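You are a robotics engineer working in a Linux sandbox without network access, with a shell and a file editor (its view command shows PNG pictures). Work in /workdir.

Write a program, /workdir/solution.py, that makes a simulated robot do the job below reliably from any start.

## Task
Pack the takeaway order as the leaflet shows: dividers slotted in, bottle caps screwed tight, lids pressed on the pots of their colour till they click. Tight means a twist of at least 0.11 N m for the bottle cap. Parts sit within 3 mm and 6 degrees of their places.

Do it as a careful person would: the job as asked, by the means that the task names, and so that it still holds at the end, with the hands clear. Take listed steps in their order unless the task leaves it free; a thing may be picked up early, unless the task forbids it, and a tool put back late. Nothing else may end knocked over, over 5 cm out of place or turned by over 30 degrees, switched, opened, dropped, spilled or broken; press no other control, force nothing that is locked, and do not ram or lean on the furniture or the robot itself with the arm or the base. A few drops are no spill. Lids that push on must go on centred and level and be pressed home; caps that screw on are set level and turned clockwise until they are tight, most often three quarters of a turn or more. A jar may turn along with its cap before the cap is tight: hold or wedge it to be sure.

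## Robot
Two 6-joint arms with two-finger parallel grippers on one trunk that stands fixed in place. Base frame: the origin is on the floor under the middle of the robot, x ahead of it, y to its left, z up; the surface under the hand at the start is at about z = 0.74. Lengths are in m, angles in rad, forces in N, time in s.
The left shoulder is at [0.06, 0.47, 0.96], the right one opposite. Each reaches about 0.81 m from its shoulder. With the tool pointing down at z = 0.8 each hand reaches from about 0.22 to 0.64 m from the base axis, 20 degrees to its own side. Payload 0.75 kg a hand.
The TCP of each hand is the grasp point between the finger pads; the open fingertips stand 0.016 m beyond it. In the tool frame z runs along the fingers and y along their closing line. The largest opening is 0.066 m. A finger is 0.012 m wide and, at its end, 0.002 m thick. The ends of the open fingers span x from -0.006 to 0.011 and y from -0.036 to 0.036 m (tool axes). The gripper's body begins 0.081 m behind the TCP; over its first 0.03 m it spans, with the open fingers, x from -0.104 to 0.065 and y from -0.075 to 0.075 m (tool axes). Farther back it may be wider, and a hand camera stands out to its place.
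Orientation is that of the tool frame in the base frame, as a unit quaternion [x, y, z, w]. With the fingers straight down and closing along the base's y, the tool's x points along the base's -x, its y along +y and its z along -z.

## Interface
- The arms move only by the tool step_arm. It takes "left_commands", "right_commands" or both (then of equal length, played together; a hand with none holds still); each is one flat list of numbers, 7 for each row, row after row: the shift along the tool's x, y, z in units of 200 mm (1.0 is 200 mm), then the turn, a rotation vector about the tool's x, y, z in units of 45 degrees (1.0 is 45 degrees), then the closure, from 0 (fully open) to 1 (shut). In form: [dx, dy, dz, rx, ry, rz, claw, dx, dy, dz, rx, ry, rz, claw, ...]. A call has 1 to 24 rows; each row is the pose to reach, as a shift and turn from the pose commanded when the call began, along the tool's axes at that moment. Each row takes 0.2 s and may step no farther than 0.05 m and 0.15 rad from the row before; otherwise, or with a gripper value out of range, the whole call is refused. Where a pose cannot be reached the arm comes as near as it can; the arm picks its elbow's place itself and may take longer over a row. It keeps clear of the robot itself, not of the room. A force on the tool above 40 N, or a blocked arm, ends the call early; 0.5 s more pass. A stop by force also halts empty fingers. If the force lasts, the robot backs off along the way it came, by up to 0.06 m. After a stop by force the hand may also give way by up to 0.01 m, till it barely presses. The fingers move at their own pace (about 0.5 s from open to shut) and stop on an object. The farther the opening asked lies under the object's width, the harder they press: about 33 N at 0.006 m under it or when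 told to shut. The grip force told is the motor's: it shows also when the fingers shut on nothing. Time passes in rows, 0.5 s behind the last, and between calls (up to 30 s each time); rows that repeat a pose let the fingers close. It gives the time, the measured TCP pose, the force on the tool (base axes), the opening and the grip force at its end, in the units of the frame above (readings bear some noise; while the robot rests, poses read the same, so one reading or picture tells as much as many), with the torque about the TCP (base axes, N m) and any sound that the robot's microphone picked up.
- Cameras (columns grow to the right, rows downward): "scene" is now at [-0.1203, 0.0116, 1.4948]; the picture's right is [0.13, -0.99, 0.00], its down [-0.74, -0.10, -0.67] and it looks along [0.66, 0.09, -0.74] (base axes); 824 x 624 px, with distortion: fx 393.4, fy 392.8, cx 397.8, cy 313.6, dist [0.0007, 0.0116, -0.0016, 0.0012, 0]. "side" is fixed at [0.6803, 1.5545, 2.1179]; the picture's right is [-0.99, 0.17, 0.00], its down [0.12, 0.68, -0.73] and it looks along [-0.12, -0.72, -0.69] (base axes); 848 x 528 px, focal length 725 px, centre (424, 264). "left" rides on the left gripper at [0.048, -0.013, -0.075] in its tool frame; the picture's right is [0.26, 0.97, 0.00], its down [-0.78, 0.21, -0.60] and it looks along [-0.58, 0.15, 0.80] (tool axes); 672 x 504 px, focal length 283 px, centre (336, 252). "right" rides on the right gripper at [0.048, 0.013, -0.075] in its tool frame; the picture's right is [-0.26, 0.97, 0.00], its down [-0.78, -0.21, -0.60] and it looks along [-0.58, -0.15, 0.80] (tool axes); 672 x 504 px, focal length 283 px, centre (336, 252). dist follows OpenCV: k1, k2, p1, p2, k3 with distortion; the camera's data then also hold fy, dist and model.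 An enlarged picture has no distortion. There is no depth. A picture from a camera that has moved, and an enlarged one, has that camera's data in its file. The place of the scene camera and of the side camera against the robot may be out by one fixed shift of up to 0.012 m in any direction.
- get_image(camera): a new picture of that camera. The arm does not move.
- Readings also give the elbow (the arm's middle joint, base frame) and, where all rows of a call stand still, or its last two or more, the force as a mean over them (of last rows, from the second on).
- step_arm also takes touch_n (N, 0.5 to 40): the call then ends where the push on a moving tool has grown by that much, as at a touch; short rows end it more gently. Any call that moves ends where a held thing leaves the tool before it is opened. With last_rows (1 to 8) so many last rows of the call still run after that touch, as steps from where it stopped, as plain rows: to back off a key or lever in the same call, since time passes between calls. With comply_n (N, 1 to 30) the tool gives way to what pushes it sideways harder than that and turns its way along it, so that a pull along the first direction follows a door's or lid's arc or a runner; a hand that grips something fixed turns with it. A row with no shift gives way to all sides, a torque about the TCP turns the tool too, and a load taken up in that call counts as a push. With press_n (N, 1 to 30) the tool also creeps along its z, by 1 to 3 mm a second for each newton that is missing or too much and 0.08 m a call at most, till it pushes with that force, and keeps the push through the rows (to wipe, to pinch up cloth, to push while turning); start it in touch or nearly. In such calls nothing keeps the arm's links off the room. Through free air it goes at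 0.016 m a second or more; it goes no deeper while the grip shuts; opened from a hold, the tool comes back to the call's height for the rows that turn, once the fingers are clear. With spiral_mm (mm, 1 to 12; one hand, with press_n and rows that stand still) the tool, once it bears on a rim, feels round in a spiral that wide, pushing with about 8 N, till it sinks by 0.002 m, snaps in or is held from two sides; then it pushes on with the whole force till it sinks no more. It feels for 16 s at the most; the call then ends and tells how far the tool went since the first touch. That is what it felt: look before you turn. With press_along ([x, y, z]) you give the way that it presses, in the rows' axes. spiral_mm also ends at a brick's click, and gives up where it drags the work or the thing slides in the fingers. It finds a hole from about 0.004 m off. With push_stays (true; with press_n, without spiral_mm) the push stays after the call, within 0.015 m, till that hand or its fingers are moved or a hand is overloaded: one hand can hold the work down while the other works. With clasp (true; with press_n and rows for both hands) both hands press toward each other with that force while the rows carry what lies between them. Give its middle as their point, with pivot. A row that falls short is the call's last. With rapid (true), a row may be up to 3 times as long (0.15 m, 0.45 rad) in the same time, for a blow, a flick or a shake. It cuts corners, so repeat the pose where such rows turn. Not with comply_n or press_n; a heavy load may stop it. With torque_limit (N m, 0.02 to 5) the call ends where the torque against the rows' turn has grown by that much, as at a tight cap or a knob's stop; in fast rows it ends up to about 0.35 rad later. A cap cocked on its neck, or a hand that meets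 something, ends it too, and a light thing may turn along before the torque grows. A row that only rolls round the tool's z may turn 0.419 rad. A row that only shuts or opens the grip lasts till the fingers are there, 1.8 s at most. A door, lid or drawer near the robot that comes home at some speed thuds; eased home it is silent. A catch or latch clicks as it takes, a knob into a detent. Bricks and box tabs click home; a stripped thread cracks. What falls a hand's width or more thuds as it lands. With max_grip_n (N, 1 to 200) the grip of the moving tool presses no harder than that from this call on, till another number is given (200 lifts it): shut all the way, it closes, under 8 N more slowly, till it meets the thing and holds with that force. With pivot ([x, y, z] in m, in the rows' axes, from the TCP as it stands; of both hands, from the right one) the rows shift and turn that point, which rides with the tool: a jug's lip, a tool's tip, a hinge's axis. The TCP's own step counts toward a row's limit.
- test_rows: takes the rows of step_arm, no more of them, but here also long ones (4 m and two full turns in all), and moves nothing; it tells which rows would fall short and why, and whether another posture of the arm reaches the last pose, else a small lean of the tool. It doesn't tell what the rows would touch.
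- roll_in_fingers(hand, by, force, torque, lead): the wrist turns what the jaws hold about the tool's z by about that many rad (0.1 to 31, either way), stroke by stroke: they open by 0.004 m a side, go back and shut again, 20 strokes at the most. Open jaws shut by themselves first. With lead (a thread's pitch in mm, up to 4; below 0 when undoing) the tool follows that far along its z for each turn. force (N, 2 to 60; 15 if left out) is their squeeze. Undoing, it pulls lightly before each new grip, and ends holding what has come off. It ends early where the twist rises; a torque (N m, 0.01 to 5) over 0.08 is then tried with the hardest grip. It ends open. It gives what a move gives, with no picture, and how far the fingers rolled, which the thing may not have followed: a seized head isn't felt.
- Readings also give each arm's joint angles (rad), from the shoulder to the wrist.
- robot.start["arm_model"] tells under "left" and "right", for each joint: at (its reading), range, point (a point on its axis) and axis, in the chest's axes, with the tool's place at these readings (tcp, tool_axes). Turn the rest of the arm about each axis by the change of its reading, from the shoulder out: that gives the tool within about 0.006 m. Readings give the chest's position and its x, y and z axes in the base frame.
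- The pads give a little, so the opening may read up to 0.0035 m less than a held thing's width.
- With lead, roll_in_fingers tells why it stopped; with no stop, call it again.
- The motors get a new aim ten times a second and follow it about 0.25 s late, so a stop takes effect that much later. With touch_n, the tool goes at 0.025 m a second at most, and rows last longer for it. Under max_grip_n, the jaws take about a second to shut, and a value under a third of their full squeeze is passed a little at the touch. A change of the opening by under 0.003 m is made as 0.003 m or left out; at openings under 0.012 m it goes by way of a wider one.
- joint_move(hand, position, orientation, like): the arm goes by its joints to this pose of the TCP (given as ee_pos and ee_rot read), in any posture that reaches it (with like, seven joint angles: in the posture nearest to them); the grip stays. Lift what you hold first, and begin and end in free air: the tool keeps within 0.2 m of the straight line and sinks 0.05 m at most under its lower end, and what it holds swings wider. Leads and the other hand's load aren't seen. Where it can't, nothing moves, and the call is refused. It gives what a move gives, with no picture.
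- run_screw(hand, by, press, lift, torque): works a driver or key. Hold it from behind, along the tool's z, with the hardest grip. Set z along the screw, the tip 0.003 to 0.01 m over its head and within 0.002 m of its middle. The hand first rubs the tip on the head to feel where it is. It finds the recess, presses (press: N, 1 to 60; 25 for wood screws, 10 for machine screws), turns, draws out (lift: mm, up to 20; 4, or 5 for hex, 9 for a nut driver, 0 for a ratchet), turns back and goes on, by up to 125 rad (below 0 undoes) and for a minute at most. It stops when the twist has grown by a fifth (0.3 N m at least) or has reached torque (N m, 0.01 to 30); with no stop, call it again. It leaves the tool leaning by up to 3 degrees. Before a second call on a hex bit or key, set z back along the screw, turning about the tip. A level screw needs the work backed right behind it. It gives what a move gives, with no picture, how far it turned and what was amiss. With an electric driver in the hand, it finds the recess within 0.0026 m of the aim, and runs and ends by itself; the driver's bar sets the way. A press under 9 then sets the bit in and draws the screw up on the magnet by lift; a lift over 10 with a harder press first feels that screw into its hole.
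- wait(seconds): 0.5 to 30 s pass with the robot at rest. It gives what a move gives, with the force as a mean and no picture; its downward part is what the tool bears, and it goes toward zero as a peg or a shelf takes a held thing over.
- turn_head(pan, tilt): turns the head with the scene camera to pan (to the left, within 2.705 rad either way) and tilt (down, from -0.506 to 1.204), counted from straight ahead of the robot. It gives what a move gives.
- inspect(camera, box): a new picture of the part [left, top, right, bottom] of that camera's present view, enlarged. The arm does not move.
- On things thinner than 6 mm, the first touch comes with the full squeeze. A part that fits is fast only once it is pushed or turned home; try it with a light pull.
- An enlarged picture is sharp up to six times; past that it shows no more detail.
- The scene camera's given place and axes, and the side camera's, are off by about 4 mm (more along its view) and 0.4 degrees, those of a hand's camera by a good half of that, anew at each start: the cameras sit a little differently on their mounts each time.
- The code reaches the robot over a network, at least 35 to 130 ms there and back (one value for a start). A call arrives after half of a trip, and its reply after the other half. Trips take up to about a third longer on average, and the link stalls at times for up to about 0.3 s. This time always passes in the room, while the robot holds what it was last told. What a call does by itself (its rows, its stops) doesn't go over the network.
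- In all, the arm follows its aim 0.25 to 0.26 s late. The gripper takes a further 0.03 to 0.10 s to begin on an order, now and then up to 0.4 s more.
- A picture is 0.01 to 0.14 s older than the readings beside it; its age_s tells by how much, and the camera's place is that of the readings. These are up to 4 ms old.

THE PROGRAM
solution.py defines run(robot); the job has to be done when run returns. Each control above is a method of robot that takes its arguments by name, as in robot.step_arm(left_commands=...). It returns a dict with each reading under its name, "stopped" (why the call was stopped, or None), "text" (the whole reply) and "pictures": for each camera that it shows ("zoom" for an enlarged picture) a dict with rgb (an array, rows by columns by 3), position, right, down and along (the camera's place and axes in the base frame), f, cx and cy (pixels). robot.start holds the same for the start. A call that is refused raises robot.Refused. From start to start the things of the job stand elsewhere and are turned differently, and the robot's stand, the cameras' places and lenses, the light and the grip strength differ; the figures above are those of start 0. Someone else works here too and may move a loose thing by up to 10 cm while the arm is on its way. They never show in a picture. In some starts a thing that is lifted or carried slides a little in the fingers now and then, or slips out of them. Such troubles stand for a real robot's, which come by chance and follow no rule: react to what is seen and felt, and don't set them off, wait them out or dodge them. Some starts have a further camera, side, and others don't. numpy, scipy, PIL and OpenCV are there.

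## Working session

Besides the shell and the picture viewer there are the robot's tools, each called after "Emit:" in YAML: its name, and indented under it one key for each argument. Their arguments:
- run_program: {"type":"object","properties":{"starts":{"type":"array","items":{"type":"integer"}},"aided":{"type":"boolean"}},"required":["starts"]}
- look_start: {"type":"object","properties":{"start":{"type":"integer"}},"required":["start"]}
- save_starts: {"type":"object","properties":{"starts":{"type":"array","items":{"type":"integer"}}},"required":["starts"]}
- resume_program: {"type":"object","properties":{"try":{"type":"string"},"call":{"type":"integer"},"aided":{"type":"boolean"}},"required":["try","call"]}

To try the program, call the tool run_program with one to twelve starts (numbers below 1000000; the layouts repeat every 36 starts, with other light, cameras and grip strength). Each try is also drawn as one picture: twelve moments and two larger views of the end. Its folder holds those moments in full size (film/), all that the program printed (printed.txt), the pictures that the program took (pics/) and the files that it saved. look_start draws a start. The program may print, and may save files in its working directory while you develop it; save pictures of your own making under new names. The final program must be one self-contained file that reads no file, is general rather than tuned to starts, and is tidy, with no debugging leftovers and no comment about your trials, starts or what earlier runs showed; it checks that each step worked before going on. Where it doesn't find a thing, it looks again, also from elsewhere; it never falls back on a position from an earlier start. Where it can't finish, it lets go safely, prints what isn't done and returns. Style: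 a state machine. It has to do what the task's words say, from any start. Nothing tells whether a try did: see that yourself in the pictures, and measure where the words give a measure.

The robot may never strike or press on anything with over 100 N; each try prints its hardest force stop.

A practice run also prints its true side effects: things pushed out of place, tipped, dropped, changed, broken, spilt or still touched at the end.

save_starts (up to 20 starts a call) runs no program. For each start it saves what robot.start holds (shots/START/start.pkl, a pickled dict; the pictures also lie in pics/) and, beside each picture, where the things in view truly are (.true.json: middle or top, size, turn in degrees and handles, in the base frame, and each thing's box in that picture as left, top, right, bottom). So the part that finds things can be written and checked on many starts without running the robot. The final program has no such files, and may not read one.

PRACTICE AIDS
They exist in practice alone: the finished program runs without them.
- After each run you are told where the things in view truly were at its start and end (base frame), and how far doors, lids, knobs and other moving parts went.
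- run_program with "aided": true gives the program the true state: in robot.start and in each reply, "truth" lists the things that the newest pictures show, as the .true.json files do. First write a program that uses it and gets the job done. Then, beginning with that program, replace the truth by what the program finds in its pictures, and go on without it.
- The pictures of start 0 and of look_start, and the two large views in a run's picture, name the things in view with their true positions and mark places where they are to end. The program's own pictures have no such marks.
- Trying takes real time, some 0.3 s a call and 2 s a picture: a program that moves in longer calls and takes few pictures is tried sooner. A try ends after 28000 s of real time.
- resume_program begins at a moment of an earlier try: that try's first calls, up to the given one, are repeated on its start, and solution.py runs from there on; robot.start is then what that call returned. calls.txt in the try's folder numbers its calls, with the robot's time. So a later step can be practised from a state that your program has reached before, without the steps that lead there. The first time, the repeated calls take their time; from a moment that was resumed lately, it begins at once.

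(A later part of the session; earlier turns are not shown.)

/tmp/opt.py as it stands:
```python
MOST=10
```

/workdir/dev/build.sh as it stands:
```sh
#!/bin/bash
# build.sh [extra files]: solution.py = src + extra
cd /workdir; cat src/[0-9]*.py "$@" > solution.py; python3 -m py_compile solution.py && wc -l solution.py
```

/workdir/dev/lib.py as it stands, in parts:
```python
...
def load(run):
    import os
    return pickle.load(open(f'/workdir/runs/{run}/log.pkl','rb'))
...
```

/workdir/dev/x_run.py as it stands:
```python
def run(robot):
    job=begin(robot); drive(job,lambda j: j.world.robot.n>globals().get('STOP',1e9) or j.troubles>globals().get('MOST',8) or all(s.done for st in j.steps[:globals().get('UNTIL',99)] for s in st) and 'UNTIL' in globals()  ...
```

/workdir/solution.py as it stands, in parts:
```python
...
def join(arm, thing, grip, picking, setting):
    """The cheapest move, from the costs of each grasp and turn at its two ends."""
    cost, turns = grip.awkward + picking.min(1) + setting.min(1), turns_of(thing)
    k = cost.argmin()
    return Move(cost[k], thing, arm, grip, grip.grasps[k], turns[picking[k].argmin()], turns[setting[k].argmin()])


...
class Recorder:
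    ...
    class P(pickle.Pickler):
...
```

Emit:
run_program:
  starts: [148]
  aided: true

```text
start 148: the program ran to its end; ended at 176 s after 156 calls; force stops 5, the hardest at 40 N; side effects: to bottle is still touched; picture: runs/033_start148/film.png
truly, at the start (base frame, m): takeaway carrier middle [0.499, 0.131, 0.757], turned -83.0 degrees; long divider middle [0.382, -0.182, 0.766], turned -96.0 degrees; short divider middle [0.303, -0.173, 0.766], turned -96.0 degrees; short divider middle [0.343, -0.177, 0.766], turned -96.0 degrees; ayran bottle middle [0.536, 0.322, 0.8], turned 87.0 degrees; ayran bottle middle [0.632, 0.129, 0.8], turned 152.0 degrees; ayran bottle middle [0.535, 0.619, 0.8], turned 164.0 degrees; relish pot middle [0.636, -0.406, 0.766], turned 121.0 degrees; mustard pot middle [0.579, -0.082, 0.766], turned 173.0 degrees; herb dip pot middle [0.519, -0.258, 0.766], turned -66.0 degrees; wrapped toast middle [0.352, 0.332, 0.78], turned -161.0 degrees; wrapped toast middle [0.388, 0.513, 0.78], turned -139.0 degrees; bottle cap middle [0.391, 0.426, 0.747], turned 90.0 degrees; bottle cap middle [0.374, 0.257, 0.747], turned 126.0 degrees; bottle cap middle [0.296, 0.453, 0.747], turned 166.0 degrees; red pot lid middle [0.366, -0.027, 0.745], turned 9.0 degrees
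truly, at the end (base frame, m): takeaway carrier middle [0.499, 0.131, 0.757], turned -83.0 degrees; long divider middle [0.382, -0.182, 0.766], turned -96.0 degrees; short divider middle [0.303, -0.173, 0.766], turned -96.0 degrees; short divider middle [0.343, -0.177, 0.766], turned -96.0 degrees; ayran bottle middle [0.536, 0.322, 0.8], turned 87.0 degrees; ayran bottle middle [0.632, 0.129, 0.8], turned 152.0 degrees; ayran bottle middle [0.755, 0.47, 0.937], turned -134.0 degrees; relish pot middle [0.751, -0.298, 0.766], turned 82.0 degrees; mustard pot middle [0.579, -0.082, 0.766], turned 173.0 degrees; herb dip pot middle [0.519, -0.258, 0.766], turned -66.0 degrees; wrapped toast middle [0.352, 0.332, 0.78], turned -161.0 degrees; wrapped toast middle [0.388, 0.513, 0.78], turned -139.0 degrees; bottle cap middle [0.391, 0.426, 0.747], turned 90.0 degrees; bottle cap middle [0.374, 0.257, 0.747], turned 126.0 degrees; bottle cap middle [0.296, 0.453, 0.747], turned 166.0 degrees; red pot lid middle [0.752, -0.4, 0.745], turned 66.0 degrees
grip: stopped in row 3 (left hand): the force on the tool passed its limit at 40 N (the readings are from after the stop); the commanded pose is now the measured one
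survey: stopped in row 5 (left hand): the force on the tool passed its limit at 40 N (the readings are from after the stop); the commanded pose is now the measured one
survey: stopped in row 5 (left hand): the force on the tool passed its limit at 40 N (the readings are from after the stop); the commanded pose is now the measured one
survey: stopped in row 4 (left hand): the force on the tool passed its limit at 40 N (the readings are from after the stop); the commanded pose is now the measured one
survey: stopped in row 6 (left hand): the force on the tool passed its limit at 40 N (the readings are from after the stop); the commanded pose is now the measured one
calls 156 clock 174.7 done 0
```

```bash
cd /workdir; export OMP_NUM_THREADS=1 OPENBLAS_NUM_THREADS=1; cat runs/033_start148/notes.txt | cut -c1-150; python3 - <<'E'
import pickle,numpy as np
np.set_printoptions(precision=2,suppress=True,linewidth=200)
D=pickle.load(open('/workdir/runs/033_start148/log.pkl','rb'))
for n,(m,k,r) in enumerate(D['log']):
    if m=='step_arm':
        s='left' if 'left_commands' in k else 'right'; q=np.delete(r[s+'_joint angles'],2)
        if q[1]>0.95 or q[2]<0.8 or r['stopped']: print(n,s[0],len(k[s+'_commands'])//7,q,np.array(r[s+'_ee_pos']).round(3),np.array(r[s+'_contact_force']).round(),(r['stopped'] or '')[:18])
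E
```

```text
   9   10.8 SURVEY
   9   10.8 ARRANGE
   9   10.8 FAR red pot 0.746 28.872127375396936
  11   23.8 APPROACH red pot  fit 92/94
  17   29.9 GRIP red pot open 50.9 inhand [ 0.9 -0.   1.8  0.2  0.3 -0. ] fit 112/123
  21   35.7 CARRY red pot err [ 0.  -0.3  9.8 -0.   0.3 -0.5] fit 116/123
  23   37.5 SET red pot err [ 0.1 -0.3  0.   0.1 -0.2 -0.2] fit 116/123
  25   39.6 RELEASE red pot  fit 116/123
  26   39.6 CHECK red pot err [-0.2 -0.3 -0.1  0.1  0.  -0.1] fit 88/92
  26   39.6 BACK red pot 0.7391262291414965 21.6030789441074
  31   43.2 APPROACH red pot  fit 80/82
  37   48.4 GRIP red pot open 50.9 inhand [-0.6  0.2 -0.2  0.5  0.8 -0. ] fit 117/124
  41   53.4 CARRY red pot err [-1.3  0.3  8.9  0.1  0.6  0. ] fit 119/125
  43   55.2 SET red pot err [ 0.8  0.6  1.1  0.1 -0.2  0. ] fit 119/125
  45   57.4 RELEASE red pot  fit 119/125
  46   57.4 CHECK red pot err [ 0.1  0.4  0.3  0.3 -0.1  0. ] fit 87/89
  46   57.4 FAR red lid 0.725 32.88153067616776
  52   66.8 APPROACH red lid  fit 99/100
  65   77.6 GRIP red lid open 57.6 inhand [-0.  -0.   1.1  0.3  0.1  0. ] fit 92/96
  71   88.2 CARRY red lid err [ 0.9 -1.9 11.3  0.2 -0.2 -0.2] fit 95/97
  73   90.0 SET red lid err [ 0.4  0.2 -0.5  0.1  0.   0. ] fit 95/97
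  75   92.2 RELEASE red lid  fit 95/97
  76   92.2 CHECK red lid err [ 0.3  0.2 -0.4  0.1 -0.  -0. ] fit 100/100
  76   92.2 BACK red lid 0.7215040312526718 31.19705931273406
  81   95.5 APPROACH red lid  fit 100/100
  87  101.1 GRIP red lid open 57.3 inhand [ 1.1  0.  -0.5  0.3 -0.9  0. ] fit 95/97
  91  104.3 CARRY red lid err [-0.  -1.7 12.9 -0.5 -0.2 -0.2] fit 96/97
  94  107.2 SET red lid err [-0.3 -2.6 -0.3 -0.2  0.1 -0.3] fit 96/97
  96  109.7 RELEASE red lid  fit 96/97
  97  109.7 CHECK red lid err [-0.4 -2.5 -0.4  0.   0.  -0.4] fit 99/100
  97  109.7 FAR bottle 0.755 33.26801899958186
 101  120.5 APPROACH bottle  fit 81/92
 109  129.0 GRIP bottle open 52.8 inhand [-1.   0.4  0.7  0.4  1.   0. ] fit 80/117
 113  135.9 CARRY bottle err [ 1.   0.  12.6  0.3 -0.1 -0.4] fit 84/122
 117  139.9 SET bottle err [ 3.  -0.3  1.4 -0.2 -0.8  0.1] fit 84/122
 119  142.6 RELEASE bottle  fit 84/122
 120  142.6 CHECK bottle err [ 1.4 -0.4  1.2 -0.2  0.8  0.3] fit 98/135
 120  142.6 BACK bottle 0.7548022559466293 35.5256906473176
 125  146.9 APPROACH bottle  fit 64/99
 130  153.7 TROUBLE
 130  153.7 GRIP bottle open 52.8 inhand [-0.8  0.   0.2  0.   0.4  0. ] fit 71/107
 132  155.2 RECOVER bottle  fit 71/107
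 134  157.6 TROUBLE
 134  157.6 SURVEY bottle  fit 71/107
 136  159.1 RECOVER bottle  fit 71/107
 138  161.4 TROUBLE
 138  161.4 SURVEY bottle  fit 71/107
 140  163.0 RECOVER bottle  fit 71/107
 142  165.2 TROUBLE
 142  165.2 SURVEY bottle  fit 71/107
 144  166.8 RECOVER bottle  fit 71/107
 146  169.4 TROUBLE
 146  169.4 SURVEY bottle  fit 71/107
 148  170.9 RECOVER bottle  fit 71/107
 156  174.7 SURVEY bottle  fit 51/82
 156  174.7 ARRANGE bottle  fit 51/82
14 r 2 [-0.16  0.98  1.12  0.92  1.16 -1.92] [ 0.63 -0.41  0.79] [ 1. -0.  3.] 
15 r 1 [-0.16  0.98  1.13  0.92  1.16 -1.93] [ 0.63 -0.41  0.79] [ 5. -1.  2.] 
18 r 19 [ 0.01  1.09  0.82 -0.03  0.33  0.02] [ 0.79 -0.46  0.82] [-23.  -1.   3.] 
20 r 1 [ 0.02  1.11  0.83 -0.07  0.28  0.07] [ 0.79 -0.46  0.81] [ 3. -0.  3.] 
22 r 1 [ 0.02  1.12  0.84 -0.07  0.26  0.07] [ 0.79 -0.46  0.8 ] [4. 0. 2.] 
23 r 1 [ 0.01  1.13  0.84 -0.06  0.24  0.05] [ 0.79 -0.46  0.8 ] [-20.   1.   6.] 
24 r 1 [ 0.01  1.13  0.83 -0.04  0.25  0.04] [ 0.8  -0.46  0.8 ] [-22.  -1.   6.] 
25 r 3 [ 0.01  1.07  0.85 -0.04  0.29  0.04] [ 0.79 -0.46  0.83] [26.  1. -9.] 
27 r 2 [ 0.01  1.05  0.86 -0.05  0.31  0.04] [ 0.79 -0.46  0.84] [18.  0. -9.] 
28 r 3 [ 0.05  1.06  0.79 -0.35  0.4   0.43] [ 0.8  -0.46  0.85] [-22.  -2.   3.] 
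30 r 2 [ 0.05  1.08  0.79 -0.36  0.38  0.44] [ 0.8  -0.46  0.84] [-21.  -2.   4.] 
32 r 2 [ 0.05  1.11  0.79 -0.39  0.35  0.46] [ 0.8  -0.46  0.82] [2. 1. 3.] 
34 r 2 [ 0.05  1.15  0.79 -0.41  0.33  0.48] [ 0.8  -0.46  0.8 ] [-14.  -2.   5.] 
35 r 1 [ 0.05  1.15  0.78 -0.41  0.33  0.49] [ 0.8  -0.46  0.8 ] [-18.  -3.   5.] 
36 r 3 [ 0.05  1.1   0.79 -0.38  0.37  0.46] [ 0.79 -0.46  0.82] [ 25.   2. -10.] 
38 r 15 [ 0.18  0.96  1.07  0.79  0.32 -1.  ] [ 0.74 -0.3   0.82] [2. 1. 4.] 
40 r 2 [ 0.18  1.    1.06  0.81  0.32 -1.02] [ 0.74 -0.3   0.81] [-13.  -2.   6.] 
42 r 1 [ 0.18  1.01  1.06  0.87  0.3  -1.08] [ 0.74 -0.3   0.8 ] [-1.  1.  4.] 
43 r 1 [ 0.18  1.02  1.06  0.88  0.3  -1.09] [ 0.74 -0.3   0.8 ] [-9. -2.  6.] 
44 r 1 [ 0.18  1.02  1.06  0.9   0.3  -1.11] [ 0.74 -0.3   0.8 ] [-3. -1.  4.] 
45 r 3 [ 0.18  0.95  1.07  0.77  0.34 -0.97] [ 0.74 -0.3   0.83] [ 19.   2. -10.] 
48 r 24 [ 1.27  0.99  1.07 -0.94  1.37  2.11] [ 0.36 -0.01  0.81] [ -4. -14.   4.] 
49 r 2 [ 1.29  0.99  1.07 -0.91  1.37  2.14] [ 0.35 -0.01  0.81] [0. 2. 3.] 
51 r 1 [ 1.29  1.01  1.08 -0.9   1.35  2.16] [ 0.35 -0.01  0.79] [0. 2. 3.] 
53 r 2 [ 1.29  1.04  1.08 -0.91  1.33  2.18] [ 0.35 -0.01  0.78] [ -4. -12.   5.] 
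55 r 1 [ 1.29  1.05  1.07 -0.91  1.32  2.2 ] [ 0.35 -0.01  0.77] [ 0. -0.  2.] 
56 r 1 [ 1.29  1.05  1.07 -0.9   1.32  2.19] [ 0.35 -0.01  0.77] [-1. -7.  3.] 
57 r 1 [ 1.29  1.05  1.07 -0.91  1.34  2.18] [ 0.35 -0.01  0.78] [ 2.  3. -7.] 
58 r 1 [ 1.29  1.05  1.06 -0.91  1.33  2.19] [ 0.35 -0.01  0.78] [ 4. 14. -8.] 
59 r 1 [ 1.29  1.05  1.06 -0.91  1.34  2.18] [ 0.35 -0.01  0.78] [ 3.  9. -8.] 
60 r 2 [ 1.29  1.08  1.06 -0.9   1.33  2.19] [ 0.35 -0.01  0.76] [ -5. -14.   5.] 
61 r 1 [ 1.29  1.09  1.04 -0.91  1.32  2.2 ] [ 0.35 -0.01  0.76] [-1. -1.  2.] 
62 r 1 [ 1.29  1.09  1.04 -0.91  1.33  2.18] [ 0.35 -0.01  0.76] [2. 4. 0.] 
63 r 1 [ 1.3   1.09  1.05 -0.91  1.33  2.18] [ 0.35 -0.01  0.76] [ -2. -10.   4.] 
64 r 3 [ 1.29  1.02  1.07 -0.9   1.35  2.15] [ 0.35 -0.01  0.79] [ 5. 20. -9.] 
66 r 3 [ 1.29  0.95  1.08 -0.89  1.39  2.11] [ 0.35 -0.01  0.82] [ 5. 18. -9.] 
68 r 10 [-0.04  1.11  0.9   0.73  0.34 -0.9 ] [ 0.78 -0.46  0.79] [-16.   2.   8.] 
70 r 2 [-0.06  1.15  0.87  0.73  0.33 -0.91] [ 0.78 -0.47  0.77] [-12.   2.   6.] 
72 r 1 [-0.05  1.16  0.88  0.73  0.31 -0.93] [ 0.78 -0.47  0.76] [-8.  2.  6.] 
73 r 1 [-0.06  1.17  0.87  0.75  0.32 -0.94] [ 0.78 -0.47  0.76] [-15.   4.   8.] 
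74 r 1 [-0.06  1.18  0.86  0.77  0.32 -0.95] [ 0.78 -0.47  0.76] [-14.   4.   8.] 
75 r 3 [-0.06  1.11  0.89  0.67  0.35 -0.86] [ 0.78 -0.47  0.79] [ 16.  -2. -10.] 
77 r 2 [-0.06  1.08  0.9   0.62  0.36 -0.81] [ 0.78 -0.47  0.8 ] [ 21.  -3. -11.] 
78 r 2 [-0.06  1.08  0.9   0.65  0.37 -0.82] [ 0.78 -0.47  0.8 ] [-13.   1.   4.] 
80 r 1 [-0.06  1.1   0.9   0.67  0.35 -0.84] [ 0.78 -0.47  0.8 ] [ 2. -1.  4.] 
82 r 2 [-0.06  1.13  0.89  0.71  0.33 -0.89] [ 0.78 -0.47  0.78] [-15.   3.   8.] 
84 r 2 [-0.06  1.17  0.87  0.74  0.32 -0.93] [ 0.78 -0.47  0.76] [-15.   2.   8.] 
85 r 1 [-0.06  1.17  0.86  0.74  0.32 -0.92] [ 0.78 -0.47  0.76] [-14.   2.   6.] 
86 r 3 [-0.06  1.11  0.9   0.67  0.36 -0.85] [ 0.78 -0.47  0.79] [ 23.  -3. -11.] 
88 r 5 [ 0.01  1.01  1.09  0.98  0.42 -1.31] [ 0.74 -0.4   0.78] [ 16.  -1. -10.] 
90 r 1 [ 0.    1.04  1.09  1.03  0.41 -1.36] [ 0.74 -0.4   0.77] [-13.  -0.   8.] 
92 r 1 [ 0.    1.05  1.07  1.04  0.41 -1.36] [ 0.74 -0.4   0.77] [-12.   2.   7.] 
93 r 1 [ 0.    1.06  1.07  1.05  0.41 -1.36] [ 0.74 -0.4   0.76] [-2. -0.  5.] 
94 r 2 [ 0.    1.07  1.07  1.04  0.41 -1.37] [ 0.74 -0.4   0.76] [-14.   0.   7.] 
95 r 1 [ 0.    1.07  1.06  1.04  0.41 -1.36] [ 0.74 -0.4   0.76] [ 2. -1. -1.] 
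96 r 3 [ 0.    1.01  1.09  0.96  0.42 -1.28] [ 0.74 -0.4   0.79] [ 17.   0. -11.] 
104 l 10 [-0.64  0.99  1.1   0.9   1.6  -2.2 ] [0.54 0.63 0.82] [-13. -10.   4.] 
105 l 1 [-0.64  0.99  1.1   0.9   1.6  -2.19] [0.54 0.63 0.82] [-3. -4.  4.] 
106 l 1 [-0.64  0.99  1.1   0.9   1.61 -2.19] [0.54 0.63 0.82] [17. 11. -9.] 
107 l 1 [-0.64  0.99  1.1   0.9   1.61 -2.19] [0.53 0.63 0.82] [ 6.  4. -2.] 
110 l 20 [-0.09  1.13  0.75  0.79  0.43 -0.9 ] [0.8  0.47 0.83] [-22.  -3.   5.] 
112 l 1 [-0.09  1.14  0.77  0.94  0.39 -1.06] [0.8  0.47 0.83] [3. 1. 2.] 
114 l 1 [-0.09  1.15  0.78  0.97  0.38 -1.07] [0.8  0.47 0.82] [-2.  0.  3.] 
115 l 1 [-0.09  1.16  0.77  0.98  0.38 -1.08] [0.8  0.47 0.82] [-17.  -3.   8.] 
116 l 1 [-0.09  1.16  0.76  0.99  0.38 -1.09] [0.8  0.47 0.82] [-8. -1.  7.] 
117 l 2 [-0.09  1.16  0.76  1.01  0.38 -1.11] [0.8  0.47 0.82] [-4. -0.  8.] 
118 l 1 [-0.09  1.16  0.76  1.02  0.38 -1.13] [0.8  0.47 0.82] [11.  2. -4.] 
119 l 4 [-0.09  1.05  0.78  0.77  0.45 -0.86] [0.8  0.47 0.88] [ 0.  1. -8.] 
121 l 3 [-0.09  1.01  0.76  0.7   0.48 -0.78] [0.8  0.47 0.9 ] [ 1.  0. -7.] 
122 l 2 [-0.08  1.02  0.69  0.59  0.54 -0.68] [0.8  0.47 0.91] [-26.  -3.   1.] 
124 l 2 [-0.08  1.06  0.7   0.64  0.51 -0.73] [0.8  0.47 0.89] [1. 1. 4.] 
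126 l 1 [-0.08  1.06  0.72  0.66  0.49 -0.75] [0.8  0.47 0.88] [4. 1. 3.] 
128 l 10 [-0.08  1.18  0.71  0.8   0.42 -0.91] [0.8  0.47 0.82] [-21.  -2.   7.] 
129 l 1 [-0.08  1.18  0.7   0.79  0.42 -0.9 ] [0.8  0.47 0.82] [-19.  -3.   6.] 
130 l 3 [-0.08  1.16  0.71  0.73  0.46 -0.84] [0.8  0.47 0.82] [-13.  -2.   4.] stopped in row 3 (
131 l 1 [-0.08  1.16  0.71  0.73  0.46 -0.84] [0.8  0.47 0.82] [-14.  -2.   4.] 
132 l 1 [-0.08  1.16  0.71  0.73  0.46 -0.84] [0.8  0.47 0.82] [-12.  -2.   4.] 
133 l 2 [-0.08  1.13  0.74  0.71  0.47 -0.81] [0.8  0.47 0.82] [ 25.   3. -14.] 
134 l 10 [-0.08  1.13  0.72  0.63  0.53 -0.72] [0.79 0.47 0.82] [-2.  1.  1.] stopped in row 5 (
135 l 1 [-0.08  1.13  0.72  0.63  0.53 -0.73] [0.79 0.47 0.82] [ 1. -0.  2.] 
136 l 1 [-0.08  1.13  0.72  0.63  0.53 -0.73] [0.79 0.47 0.82] [-0. -0.  1.] 
137 l 2 [-0.08  1.11  0.73  0.6   0.55 -0.69] [0.79 0.47 0.83] [ 15.   1. -11.] 
138 l 10 [-0.08  1.11  0.73  0.56  0.59 -0.64] [0.78 0.47 0.83] [11.  1. -1.] stopped in row 5 (
139 l 1 [-0.08  1.11  0.73  0.56  0.59 -0.64] [0.78 0.47 0.83] [10.  1. -1.] 
140 l 1 [-0.08  1.11  0.73  0.56  0.59 -0.64] [0.78 0.47 0.83] [10.  1.  0.] 
141 l 2 [-0.08  1.1   0.73  0.54  0.63 -0.61] [0.78 0.47 0.83] [  3.   1. -11.] 
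142 l 10 [-0.08  1.09  0.72  0.52  0.65 -0.59] [0.78 0.47 0.83] [1. 0. 1.] stopped in row 4 (
143 l 1 [-0.08  1.1   0.72  0.52  0.65 -0.59] [0.78 0.47 0.83] [1. 1. 1.] 
144 l 1 [-0.08  1.1   0.72  0.52  0.65 -0.59] [0.78 0.47 0.83] [-1.  0.  1.] 
145 l 2 [-0.08  1.09  0.72  0.51  0.66 -0.58] [0.78 0.47 0.83] [ 28.   4. -10.] 
146 l 11 [-0.08  1.08  0.69  0.45  0.75 -0.5 ] [0.77 0.47 0.84] [5. 1. 2.] stopped in row 6 (
147 l 1 [-0.08  1.08  0.69  0.45  0.75 -0.5 ] [0.77 0.47 0.84] [5. 0. 2.] 
148 l 1 [-0.08  1.08  0.69  0.45  0.75 -0.5 ] [0.77 0.47 0.84] [4. 0. 1.] 
149 l 2 [-0.08  1.08  0.69  0.44  0.77 -0.49] [0.77 0.47 0.84] [14.  2. -9.] 
150 l 11 [-0.09  0.9   0.66  0.38  0.95 -0.39] [0.75 0.47 0.95] [20.  2. -7.] 
```

```bash
cd /workdir; ls runs/033_start148 runs/031_start54; ls runs/033_start148/film | head -20; df -h /workdir | tail -1; du -sh runs; cp -r src /tmp/src_034; dev/build.sh dev/harness.py dev/x_run.py /tmp/opt.py
```

```text
runs/031_start54:
calls.txt
film
film.png
log.pkl
notes.txt
pics
printed.txt
solution.py

runs/033_start148:
calls.txt
film
film.png
log.pkl
notes.txt
pics
printed.txt
solution.py
00_0s.png
01_15s.png
02_36s.png
03_47s.png
04_59s.png
05_76s.png
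06_90s.png
07_107s.png
08_122s.png
09_136s.png
10_161s.png
11_176s.png
/dev/vda        252G   23G   59G  29% /
21G	runs
2670 solution.py
```

Emit:
run_program:
  starts: [152,165,167,146]
  aided: true

```text
start 152: the program ran to its end; ended at 1460 s after 1107 calls; force stops 0; side effects: none; picture: runs/034_start152/film.png
truly, at the start (base frame, m): takeaway carrier middle [0.484, 0.068, 0.757], turned 15.0 degrees; long divider middle [0.459, -0.156, 0.766], turned -72.0 degrees; short divider middle [0.383, -0.181, 0.766], turned -72.0 degrees; short divider middle [0.421, -0.168, 0.766], turned -72.0 degrees; ayran bottle middle [0.616, 0.314, 0.8], turned -104.0 degrees; ayran bottle middle [0.524, 0.486, 0.8], turned -141.0 degrees; ayran bottle middle [0.608, 0.225, 0.8], turned -154.0 degrees; relish pot middle [0.611, -0.45, 0.766], turned -180.0 degrees; mustard pot middle [0.761, -0.364, 0.766], turned -131.0 degrees; herb dip pot middle [0.627, -0.196, 0.766], turned 173.0 degrees; wrapped toast middle [0.373, 0.333, 0.78], turned -27.0 degrees; wrapped toast middle [0.78, 0.373, 0.78], turned -112.0 degrees; bottle cap middle [0.479, 0.225, 0.747], turned -122.0 degrees; bottle cap middle [0.474, 0.406, 0.747], turned 179.0 degrees; bottle cap middle [0.485, 0.309, 0.747], turned 98.0 degrees; red pot lid middle [0.598, -0.119, 0.745], turned 179.0 degrees
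truly, at the end (base frame, m): takeaway carrier middle [0.484, 0.082, 0.757], turned 15.0 degrees; long divider middle [0.485, 0.083, 0.762], turned -165.0 degrees; short divider middle [0.453, 0.074, 0.762], turned -74.0 degrees; short divider middle [0.517, 0.091, 0.762], turned -76.0 degrees; ayran bottle middle [0.555, 0.069, 0.803], turned -155.0 degrees; ayran bottle middle [0.493, 0.051, 0.803], turned 158.0 degrees; ayran bottle middle [0.43, 0.033, 0.803], turned -166.0 degrees; relish pot middle [0.538, 0.132, 0.769], turned -87.0 degrees; mustard pot middle [0.476, 0.114, 0.769], turned -59.0 degrees; herb dip pot middle [0.412, 0.097, 0.769], turned 7.0 degrees; wrapped toast middle [0.597, 0.113, 0.783], turned 106.0 degrees; wrapped toast middle [0.371, 0.051, 0.783], turned 106.0 degrees; bottle cap middle [0.555, 0.069, 0.859], turned 14.0 degrees; bottle cap middle [0.43, 0.033, 0.859], turned -60.0 degrees; bottle cap middle [0.493, 0.051, 0.859], turned -143.0 degrees; red pot lid middle [0.538, 0.132, 0.793], turned -123.0 degrees
The order is packed.
true lr1.4 sr1.7 sr0.6 tt0.7 tt0.7 be1.6 be0.7 be0.9 cp1.6/z-5 cp0.7/z-5 cp0.9/z-5 rt1.8 yt0.7 gt0.9 rd1.8
calls 1107 clock 1457.8 done 17

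start 165: the program ran to its end; ended at 1115 s after 875 calls; force stops 0; side effects: none; picture: runs/034_start165/film.png
truly, at the start (base frame, m): takeaway carrier middle [0.423, 0.3, 0.757], turned 90.0 degrees; long divider middle [0.314, -0.144, 0.766], turned -97.0 degrees; short divider middle [0.235, -0.134, 0.766], turned -97.0 degrees; short divider middle [0.275, -0.139, 0.766], turned -97.0 degrees; ayran bottle middle [0.54, 0.221, 0.8], turned 9.0 degrees; ayran bottle middle [0.589, 0.526, 0.8], turned -150.0 degrees; ayran bottle middle [0.575, 0.406, 0.8], turned -20.0 degrees; relish pot middle [0.512, -0.125, 0.766], turned -143.0 degrees; mustard pot middle [0.313, 0.053, 0.766], turned 72.0 degrees; herb dip pot middle [0.415, -0.06, 0.766], turned -90.0 degrees; wrapped toast middle [0.454, 0.677, 0.78], turned -88.0 degrees; wrapped toast middle [0.342, 0.529, 0.78], turned -98.0 degrees; bottle cap middle [0.274, 0.246, 0.747], turned 91.0 degrees; bottle cap middle [0.268, 0.709, 0.747], turned -34.0 degrees; bottle cap middle [0.504, 0.521, 0.747], turned 119.0 degrees; red pot lid middle [0.544, 0.103, 0.745], turned -104.0 degrees
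truly, at the end (base frame, m): takeaway carrier middle [0.416, 0.3, 0.757], turned 90.0 degrees; long divider middle [0.416, 0.3, 0.762], turned -90.0 degrees; short divider middle [0.416, 0.267, 0.762], turned 0.0 degrees; short divider middle [0.416, 0.333, 0.762], turned 1.0 degrees; ayran bottle middle [0.384, 0.365, 0.803], turned -66.0 degrees; ayran bottle middle [0.384, 0.234, 0.803], turned 108.0 degrees; ayran bottle middle [0.384, 0.3, 0.803], turned -100.0 degrees; relish pot middle [0.449, 0.236, 0.769], turned 63.0 degrees; mustard pot middle [0.449, 0.3, 0.769], turned -177.0 degrees; herb dip pot middle [0.449, 0.364, 0.769], turned 75.0 degrees; wrapped toast middle [0.416, 0.183, 0.783], turned -180.0 degrees; wrapped toast middle [0.416, 0.417, 0.783], turned -180.0 degrees; bottle cap middle [0.384, 0.365, 0.859], turned -109.0 degrees; bottle cap middle [0.384, 0.3, 0.859], turned 31.0 degrees; bottle cap middle [0.384, 0.234, 0.859], turned -134.0 degrees; red pot lid middle [0.449, 0.236, 0.793], turned 157.0 degrees
The order is packed.
true lr0.0 sr0.5 sr0.5 tt0.0 tt0.0 be1.1 be0.5 be0.5 cp1.1/z-5 cp0.5/z-5 cp0.5/z-5 rt1.1 yt0.5 gt1.1 rd1.1
calls 875 clock 1113.1 done 17

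start 167: the program ran to its end; ended at 1244 s after 986 calls; force stops 0; side effects: none; picture: runs/034_start167/film.png
truly, at the start (base frame, m): takeaway carrier middle [0.454, 0.144, 0.757], turned -88.0 degrees; long divider middle [0.33, -0.045, 0.766], turned -93.0 degrees; short divider middle [0.251, -0.042, 0.766], turned -93.0 degrees; short divider middle [0.291, -0.043, 0.766], turned -93.0 degrees; ayran bottle middle [0.255, 0.089, 0.8], turned 85.0 degrees; ayran bottle middle [0.39, 0.592, 0.8], turned -150.0 degrees; ayran bottle middle [0.662, 0.417, 0.8], turned 21.0 degrees; relish pot middle [0.486, -0.339, 0.766], turned -173.0 degrees; mustard pot middle [0.596, 0.104, 0.766], turned -152.0 degrees; herb dip pot middle [0.427, -0.209, 0.766], turned -174.0 degrees; wrapped toast middle [0.451, 0.357, 0.78], turned 43.0 degrees; wrapped toast middle [0.682, 0.516, 0.78], turned 163.0 degrees; bottle cap middle [0.554, 0.36, 0.747], turned -76.0 degrees; bottle cap middle [0.326, 0.357, 0.747], turned 163.0 degrees; bottle cap middle [0.312, 0.51, 0.747], turned 147.0 degrees; red pot lid middle [0.52, -0.127, 0.745], turned 59.0 degrees
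truly, at the end (base frame, m): takeaway carrier middle [0.456, 0.14, 0.757], turned -91.0 degrees; long divider middle [0.455, 0.14, 0.762], turned -91.0 degrees; short divider middle [0.456, 0.172, 0.762], turned -1.0 degrees; short divider middle [0.455, 0.107, 0.762], turned -1.0 degrees; ayran bottle middle [0.488, 0.14, 0.803], turned 84.0 degrees; ayran bottle middle [0.487, 0.075, 0.803], turned 89.0 degrees; ayran bottle middle [0.49, 0.204, 0.803], turned -53.0 degrees; relish pot middle [0.423, 0.205, 0.769], turned 154.0 degrees; mustard pot middle [0.424, 0.14, 0.769], turned -147.0 degrees; herb dip pot middle [0.422, 0.075, 0.769], turned -136.0 degrees; wrapped toast middle [0.457, 0.256, 0.783], turned -1.0 degrees; wrapped toast middle [0.454, 0.023, 0.783], turned 179.0 degrees; bottle cap middle [0.487, 0.075, 0.859], turned 26.0 degrees; bottle cap middle [0.488, 0.14, 0.859], turned -42.0 degrees; bottle cap middle [0.49, 0.204, 0.859], turned -79.0 degrees; red pot lid middle [0.423, 0.205, 0.793], turned -162.0 degrees
The order is packed.
true lr1.0 sr0.8 sr0.7 tt1.4 tt0.0 be0.6 be0.8 be0.7 cp0.6/z-5 cp0.8/z-5 cp0.7/z-5 rt1.7 yt0.8 gt0.7 rd1.7
calls 986 clock 1241.4 done 17

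start 146: the program ran to its end; ended at 1121 s after 861 calls; force stops 0; side effects: none; picture: runs/034_start146/film.png
truly, at the start (base frame, m): takeaway carrier middle [0.395, 0.096, 0.757], turned 152.0 degrees; long divider middle [0.316, -0.21, 0.766], turned -89.0 degrees; short divider middle [0.236, -0.211, 0.766], turned -89.0 degrees; short divider middle [0.276, -0.211, 0.766], turned -89.0 degrees; ayran bottle middle [0.391, 0.339, 0.8], turned -87.0 degrees; ayran bottle middle [0.538, 0.324, 0.8], turned 34.0 degrees; ayran bottle middle [0.284, 0.336, 0.8], turned 139.0 degrees; relish pot middle [0.591, -0.301, 0.766], turned 13.0 degrees; mustard pot middle [0.623, -0.175, 0.766], turned -179.0 degrees; herb dip pot middle [0.511, -0.205, 0.766], turned -105.0 degrees; wrapped toast middle [0.415, 0.526, 0.78], turned 67.0 degrees; wrapped toast middle [0.324, 0.26, 0.78], turned -174.0 degrees; bottle cap middle [0.643, 0.416, 0.747], turned -56.0 degrees; bottle cap middle [0.456, 0.419, 0.747], turned 87.0 degrees; bottle cap middle [0.268, 0.433, 0.747], turned -77.0 degrees; red pot lid middle [0.419, -0.219, 0.745], turned -89.0 degrees
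truly, at the end (base frame, m): takeaway carrier middle [0.391, 0.089, 0.757], turned 152.0 degrees; long divider middle [0.392, 0.09, 0.762], turned -28.0 degrees; short divider middle [0.363, 0.105, 0.762], turned -118.0 degrees; short divider middle [0.42, 0.074, 0.762], turned -117.0 degrees; ayran bottle middle [0.406, 0.119, 0.803], turned -134.0 degrees; ayran bottle middle [0.349, 0.149, 0.803], turned -12.0 degrees; ayran bottle middle [0.464, 0.088, 0.803], turned 89.0 degrees; relish pot middle [0.318, 0.092, 0.769], turned 105.0 degrees; mustard pot middle [0.376, 0.06, 0.769], turned -105.0 degrees; herb dip pot middle [0.432, 0.031, 0.769], turned -120.0 degrees; wrapped toast middle [0.288, 0.145, 0.783], turned -118.0 degrees; wrapped toast middle [0.494, 0.034, 0.783], turned 62.0 degrees; bottle cap middle [0.406, 0.119, 0.859], turned 49.0 degrees; bottle cap middle [0.464, 0.088, 0.859], turned -175.0 degrees; bottle cap middle [0.349, 0.149, 0.859], turned 56.0 degrees; red pot lid middle [0.318, 0.092, 0.794], turned -41.0 degrees
The order is packed.
true lr1.4 sr1.0/t2 sr0.4 tt1.1 tt0.3 be0.8 be1.3 be0.9 cp0.8/z-5 cp1.3/z-5 cp0.9/z-5 rt1.2 yt0.4 gt1.7 rd1.2
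calls 861 clock 1118.6 done 17
```

```bash
cd /workdir; dev/build.sh; grep -n -i "truth\|open(\|pickle\|debug\|trial\|start [0-9]\|np.load\|imread\|imwrite" solution.py; sed -n 1,40p solution.py; awk 'length>120' solution.py | wc -l; grep -n "print(" solution.py; cp solution.py /tmp/final_035.py
cat > dev/verdict.py <<'E'
"""verdict.py < text: misses of the parts against the carrier, from 'truly, at the end' lines."""
import sys,re,numpy as np
for line in sys.stdin:
    if not line.strip(): continue
    tag,*rest=line.split('|'); P=[[float(v) for v in p.split()] for p in rest]
    c=P[0]; a=np.radians(c[2]); R=np.array([[np.cos(a),np.sin(a)],[-np.sin(a),np.cos(a)]]); L=[R@(np.array(p[:2])-c[:2]) for p in P]
    s=-np.sign(L[7][1]); L=[l*s for l in L]; out=[]
    near=lambda l,xs,y:min(np.hypot(l[0]-x,l[1]-y) for x in xs)
    yaw=lambda p,o:(p[2]-c[2]-o+90)%180-90
    out.append('long %.1f/%+.0f'%(near(L[1],[0],0),yaw(P[1],0)))
    out+=['short %.1f/%+.0f'%(near(L[k],[-32.5,32.5],0),yaw(P[k],90)) for k in (2,3)]
    out+=['bottle %.1f'%near(L[k],[-65,0,65],32.5) for k in (4,5,6)]
    out+=['%s %.1f'%(n,near(L[k],[x],-32.5)) for k,n,x in zip((7,8,9),('red','yellow','green'),(-65,0,65))]
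    out+=['toast %.1f/%+.0f'%(near(L[k],[-117,117],0),yaw(P[k],90)) for k in (10,11)]
    print(tag,', '.join(out))
E
echo "152|484 82 15|485 83 -165|453 74 -74|517 91 -76|555 69|493 51|430 33|538 132|476 114|412 97|597 113 106|371 51 106" | python3 dev/verdict.py
```

```text
2558 solution.py
"""Packs the takeaway order into its carrier, in the order of the leaflet.

Every part has a small geometric model. The edges of these models are fitted to the pictures, and one Kalman
filter keeps the poses of the parts, the cameras' mounts and the errors of the arms' joints. A planner chooses arm,
grasp and path. A state machine takes each part through find, pick, carry, set, fasten and check.
"""
import functools
import itertools
from dataclasses import dataclass, replace
from enum import Enum, auto

import cv2
import numpy as np
from numpy.linalg import inv, norm
from scipy.spatial import ConvexHull
from scipy.spatial.transform import Rotation

MM = 1e-3
DEG = np.pi / 180
TABLE = 0.74


# ---------------------------------------------------------------------------------------------------- geometry

def turn(axis, angle):
    """Rotation matrix, or a stack of them, about the x (0), y (1) or z (2) axis."""
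    angle = np.asarray(angle, float)
    i, j = (axis + 1) % 3, (axis + 2) % 3
    R = np.zeros(angle.shape + (3, 3))
    R[..., axis, axis] = 1
    R[..., i, i] = R[..., j, j] = np.cos(angle)
    R[..., j, i] = np.sin(angle)
    R[..., i, j] = -np.sin(angle)
    return R


def pose(R=np.eye(3), p=(0, 0, 0)):
    R, p = np.asarray(R, float), np.asarray(p, float)
    M = np.zeros(np.broadcast_shapes(R.shape[:-2], p.shape[:-1]) + (4, 4))
    M[..., :3, :3], M[..., :3, 3], M[..., 3, 3] = R, p, 1
0
2004:            print(f'{self.state.name.lower()}: {trouble}')
2553:        print('Not done: ' + '; '.join(undone) + '.' if undone else 'The order is packed.')
152 long 1.4/+0, short 0.6/+1, short 1.7/-1, bottle 1.6, bottle 0.7, bottle 0.9, red 1.8, yellow 0.7, green 0.9, toast 0.7/+1, toast 0.7/+1
```

Emit:
run_program:
  starts: [26,27,28,29,30]

```text
start 26: the program ran to its end; ended at 1532 s after 1153 calls; force stops 0; side effects: none; picture: runs/035_start26/film.png
truly, at the start (base frame, m): takeaway carrier middle [0.42, 0.01, 0.757], turned 174.0 degrees; long divider middle [0.341, -0.189, 0.766], turned -88.0 degrees; short divider middle [0.261, -0.193, 0.766], turned -88.0 degrees; short divider middle [0.301, -0.191, 0.766], turned -88.0 degrees; ayran bottle middle [0.252, 0.285, 0.8], turned -18.0 degrees; ayran bottle middle [0.611, 0.418, 0.8], turned 18.0 degrees; ayran bottle middle [0.51, 0.454, 0.8], turned -60.0 degrees; relish pot middle [0.535, -0.251, 0.766], turned 107.0 degrees; mustard pot middle [0.649, -0.138, 0.766], turned 30.0 degrees; herb dip pot middle [0.468, -0.422, 0.766], turned -94.0 degrees; wrapped toast middle [0.378, 0.412, 0.78], turned 153.0 degrees; wrapped toast middle [0.395, 0.556, 0.78], turned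 40.0 degrees; bottle cap middle [0.409, 0.229, 0.747], turned -92.0 degrees; bottle cap middle [0.345, 0.202, 0.747], turned 101.0 degrees; bottle cap middle [0.417, 0.289, 0.747], turned -167.0 degrees; red pot lid middle [0.442, -0.143, 0.745], turned -128.0 degrees
truly, at the end (base frame, m): takeaway carrier middle [0.419, 0.0, 0.757], turned 173.0 degrees; long divider middle [0.419, 0.0, 0.762], turned -8.0 degrees; short divider middle [0.452, -0.004, 0.762], turned -97.0 degrees; short divider middle [0.387, 0.004, 0.762], turned -97.0 degrees; ayran bottle middle [0.35, -0.024, 0.803], turned -20.0 degrees; ayran bottle middle [0.48, -0.04, 0.803], turned -85.0 degrees; ayran bottle middle [0.416, -0.031, 0.803], turned -130.0 degrees; relish pot middle [0.489, 0.023, 0.769], turned 172.0 degrees; mustard pot middle [0.424, 0.032, 0.769], turned 54.0 degrees; herb dip pot middle [0.36, 0.041, 0.769], turned 65.0 degrees; wrapped toast middle [0.535, -0.016, 0.783], turned 83.0 degrees; wrapped toast middle [0.302, 0.015, 0.783], turned -97.0 degrees; bottle cap middle [0.48, -0.04, 0.859], turned -23.0 degrees; bottle cap middle [0.35, -0.024, 0.859], turned -105.0 degrees; bottle cap middle [0.416, -0.031, 0.859], turned -63.0 degrees; red pot lid middle [0.489, 0.023, 0.794], turned -14.0 degrees
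The order is packed.

start 27: the program ran to its end; ended at 1262 s after 1009 calls; force stops 0; side effects: none; picture: runs/035_start27/film.png
truly, at the start (base frame, m): takeaway carrier middle [0.435, 0.0, 0.757], turned -90.0 degrees; long divider middle [0.316, -0.332, 0.766], turned -90.0 degrees; short divider middle [0.236, -0.331, 0.766], turned -90.0 degrees; short divider middle [0.276, -0.332, 0.766], turned -90.0 degrees; ayran bottle middle [0.565, -0.047, 0.8], turned 138.0 degrees; ayran bottle middle [0.57, 0.135, 0.8], turned -50.0 degrees; ayran bottle middle [0.506, 0.236, 0.8], turned 60.0 degrees; relish pot middle [0.708, -0.396, 0.766], turned 45.0 degrees; mustard pot middle [0.565, -0.176, 0.766], turned 68.0 degrees; herb dip pot middle [0.567, -0.305, 0.766], turned -54.0 degrees; wrapped toast middle [0.483, 0.434, 0.78], turned 97.0 degrees; wrapped toast middle [0.363, 0.279, 0.78], turned -61.0 degrees; bottle cap middle [0.453, 0.334, 0.747], turned -62.0 degrees; bottle cap middle [0.244, 0.442, 0.747], turned -176.0 degrees; bottle cap middle [0.274, 0.046, 0.747], turned 10.0 degrees; red pot lid middle [0.4, -0.344, 0.745], turned -65.0 degrees
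truly, at the end (base frame, m): takeaway carrier middle [0.426, 0.002, 0.757], turned -91.0 degrees; long divider middle [0.316, -0.332, 0.766], turned -90.0 degrees; short divider middle [0.426, -0.029, 0.762], turned 180.0 degrees; short divider middle [0.426, 0.035, 0.762], turned -1.0 degrees; ayran bottle middle [0.458, -0.063, 0.803], turned 126.0 degrees; ayran bottle middle [0.459, 0.067, 0.803], turned -117.0 degrees; ayran bottle middle [0.46, 0.002, 0.803], turned 28.0 degrees; relish pot middle [0.395, 0.068, 0.769], turned 98.0 degrees; mustard pot middle [0.394, 0.001, 0.769], turned 88.0 degrees; herb dip pot middle [0.394, -0.062, 0.769], turned 122.0 degrees; wrapped toast middle [0.426, -0.114, 0.783], turned -1.0 degrees; wrapped toast middle [0.427, 0.118, 0.783], turned 0.0 degrees; bottle cap middle [0.458, -0.063, 0.859], turned 78.0 degrees; bottle cap middle [0.459, 0.067, 0.859], turned 164.0 degrees; bottle cap middle [0.46, 0.002, 0.859], turned -125.0 degrees; red pot lid middle [0.395, 0.068, 0.793], turned 1.0 degrees
choose: no hand can get at the long divider
choose: no hand can get at the long divider
choose: no hand can get at the long divider
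choose: no hand can get at the long divider
choose: no hand can get at the short divider
Not done: a long divider is not in.

start 28: the program ran to its end; ended at 1384 s after 1116 calls; force stops 0; side effects: none; picture: runs/035_start28/film.png
truly, at the start (base frame, m): takeaway carrier middle [0.453, 0.169, 0.757], turned -135.0 degrees; long divider middle [0.341, -0.105, 0.766], turned -83.0 degrees; short divider middle [0.262, -0.115, 0.766], turned -83.0 degrees; short divider middle [0.302, -0.11, 0.766], turned -83.0 degrees; ayran bottle middle [0.472, 0.36, 0.8], turned 89.0 degrees; ayran bottle middle [0.576, 0.437, 0.8], turned -106.0 degrees; ayran bottle middle [0.6, 0.6, 0.8], turned -10.0 degrees; relish pot middle [0.518, -0.317, 0.766], turned -103.0 degrees; mustard pot middle [0.491, -0.034, 0.766], turned 47.0 degrees; herb dip pot middle [0.595, -0.235, 0.766], turned -130.0 degrees; wrapped toast middle [0.356, 0.387, 0.78], turned -81.0 degrees; wrapped toast middle [0.462, 0.485, 0.78], turned -71.0 degrees; bottle cap middle [0.251, 0.124, 0.747], turned -85.0 degrees; bottle cap middle [0.514, 0.673, 0.747], turned 57.0 degrees; bottle cap middle [0.498, 0.607, 0.747], turned -100.0 degrees; red pot lid middle [0.485, -0.198, 0.745], turned -55.0 degrees
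truly, at the end (base frame, m): takeaway carrier middle [0.446, 0.175, 0.757], turned -136.0 degrees; long divider middle [0.446, 0.175, 0.762], turned 44.0 degrees; short divider middle [0.469, 0.198, 0.762], turned -46.0 degrees; short divider middle [0.422, 0.152, 0.762], turned -43.0 degrees; ayran bottle middle [0.47, 0.243, 0.803], turned 115.0 degrees; ayran bottle middle [0.423, 0.198, 0.803], turned -115.0 degrees; ayran bottle middle [0.377, 0.153, 0.803], turned -33.0 degrees; relish pot middle [0.421, 0.107, 0.769], turned -170.0 degrees; mustard pot middle [0.467, 0.153, 0.769], turned 172.0 degrees; herb dip pot middle [0.515, 0.197, 0.769], turned -132.0 degrees; wrapped toast middle [0.528, 0.259, 0.783], turned -46.0 degrees; wrapped toast middle [0.361, 0.094, 0.783], turned -46.0 degrees; bottle cap middle [0.423, 0.198, 0.859], turned -172.0 degrees; bottle cap middle [0.47, 0.243, 0.859], turned -179.0 degrees; bottle cap middle [0.377, 0.153, 0.859], turned 4.0 degrees; red pot lid middle [0.421, 0.107, 0.793], turned 161.0 degrees
approach: the green pot is not where it was
grip: stopped in row 3 (right hand): the held thing left the tool; the commanded pose is now the measured one
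carry: stopped in row 10 (right hand): the held thing left the tool; the commanded pose is now the measured one
The order is packed.

start 29: the program ran to its end; ended at 1298 s after 1004 calls; force stops 0; side effects: none; picture: runs/035_start29/film.png
truly, at the start (base frame, m): takeaway carrier middle [0.435, 0.05, 0.757], turned -90.0 degrees; long divider middle [0.311, -0.251, 0.766], turned -99.0 degrees; short divider middle [0.232, -0.239, 0.766], turned -99.0 degrees; short divider middle [0.271, -0.245, 0.766], turned -99.0 degrees; ayran bottle middle [0.565, 0.038, 0.8], turned -135.0 degrees; ayran bottle middle [0.58, 0.489, 0.8], turned -88.0 degrees; ayran bottle middle [0.25, 0.358, 0.8], turned -168.0 degrees; relish pot middle [0.315, -0.427, 0.766], turned 128.0 degrees; mustard pot middle [0.653, -0.387, 0.766], turned -84.0 degrees; herb dip pot middle [0.498, -0.242, 0.766], turned -100.0 degrees; wrapped toast middle [0.288, 0.487, 0.78], turned 29.0 degrees; wrapped toast middle [0.605, 0.272, 0.78], turned 178.0 degrees; bottle cap middle [0.355, 0.376, 0.747], turned 44.0 degrees; bottle cap middle [0.302, 0.156, 0.747], turned -20.0 degrees; bottle cap middle [0.477, 0.236, 0.747], turned -5.0 degrees; red pot lid middle [0.283, 0.002, 0.745], turned -99.0 degrees
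truly, at the end (base frame, m): takeaway carrier middle [0.427, 0.052, 0.757], turned -90.0 degrees; long divider middle [0.427, 0.052, 0.762], turned 90.0 degrees; short divider middle [0.427, 0.02, 0.762], turned 2.0 degrees; short divider middle [0.427, 0.084, 0.762], turned 180.0 degrees; ayran bottle middle [0.46, 0.117, 0.803], turned -170.0 degrees; ayran bottle middle [0.46, -0.013, 0.803], turned 168.0 degrees; ayran bottle middle [0.46, 0.051, 0.803], turned 119.0 degrees; relish pot middle [0.395, 0.117, 0.769], turned 97.0 degrees; mustard pot middle [0.396, 0.052, 0.769], turned -45.0 degrees; herb dip pot middle [0.394, -0.013, 0.769], turned -18.0 degrees; wrapped toast middle [0.426, -0.065, 0.783], turned -180.0 degrees; wrapped toast middle [0.427, 0.17, 0.783], turned 180.0 degrees; bottle cap middle [0.46, 0.117, 0.859], turned -172.0 degrees; bottle cap middle [0.46, 0.051, 0.859], turned 100.0 degrees; bottle cap middle [0.46, -0.013, 0.859], turned 131.0 degrees; red pot lid middle [0.395, 0.117, 0.793], turned -125.0 degrees
The order is packed.

start 30: the program ran to its end; ended at 1191 s after 992 calls; force stops 0; side effects: none; picture: runs/035_start30/film.png
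truly, at the start (base frame, m): takeaway carrier middle [0.42, 0.031, 0.757], turned -167.0 degrees; long divider middle [0.364, -0.256, 0.766], turned -101.0 degrees; short divider middle [0.286, -0.241, 0.766], turned -101.0 degrees; short divider middle [0.325, -0.248, 0.766], turned -101.0 degrees; ayran bottle middle [0.612, 0.243, 0.8], turned 112.0 degrees; ayran bottle middle [0.5, 0.362, 0.8], turned -25.0 degrees; ayran bottle middle [0.707, 0.362, 0.8], turned 71.0 degrees; relish pot middle [0.493, -0.225, 0.766], turned 179.0 degrees; mustard pot middle [0.552, -0.337, 0.766], turned 34.0 degrees; herb dip pot middle [0.457, -0.394, 0.766], turned 141.0 degrees; wrapped toast middle [0.544, 0.491, 0.78], turned 172.0 degrees; wrapped toast middle [0.478, 0.23, 0.78], turned 97.0 degrees; bottle cap middle [0.335, -0.117, 0.747], turned -83.0 degrees; bottle cap middle [0.422, 0.435, 0.747], turned 9.0 degrees; bottle cap middle [0.381, 0.504, 0.747], turned 163.0 degrees; red pot lid middle [0.641, -0.342, 0.745], turned 2.0 degrees
truly, at the end (base frame, m): takeaway carrier middle [0.423, 0.023, 0.757], turned -167.0 degrees; long divider middle [0.423, 0.023, 0.762], turned -167.0 degrees; short divider middle [0.455, 0.031, 0.762], turned 104.0 degrees; short divider middle [0.391, 0.015, 0.762], turned -76.0 degrees; ayran bottle middle [0.352, 0.041, 0.803], turned 115.0 degrees; ayran bottle middle [0.479, 0.069, 0.803], turned -55.0 degrees; ayran bottle middle [0.415, 0.055, 0.803], turned 69.0 degrees; relish pot middle [0.367, -0.024, 0.769], turned 112.0 degrees; mustard pot middle [0.43, -0.008, 0.769], turned 75.0 degrees; herb dip pot middle [0.494, 0.006, 0.769], turned 160.0 degrees; wrapped toast middle [0.536, 0.051, 0.783], turned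 103.0 degrees; wrapped toast middle [0.308, -0.003, 0.783], turned 103.0 degrees; bottle cap middle [0.352, 0.041, 0.859], turned 93.0 degrees; bottle cap middle [0.479, 0.069, 0.859], turned 112.0 degrees; bottle cap middle [0.415, 0.055, 0.859], turned -74.0 degrees; red pot lid middle [0.367, -0.024, 0.793], turned 143.0 degrees
The order is packed.
```

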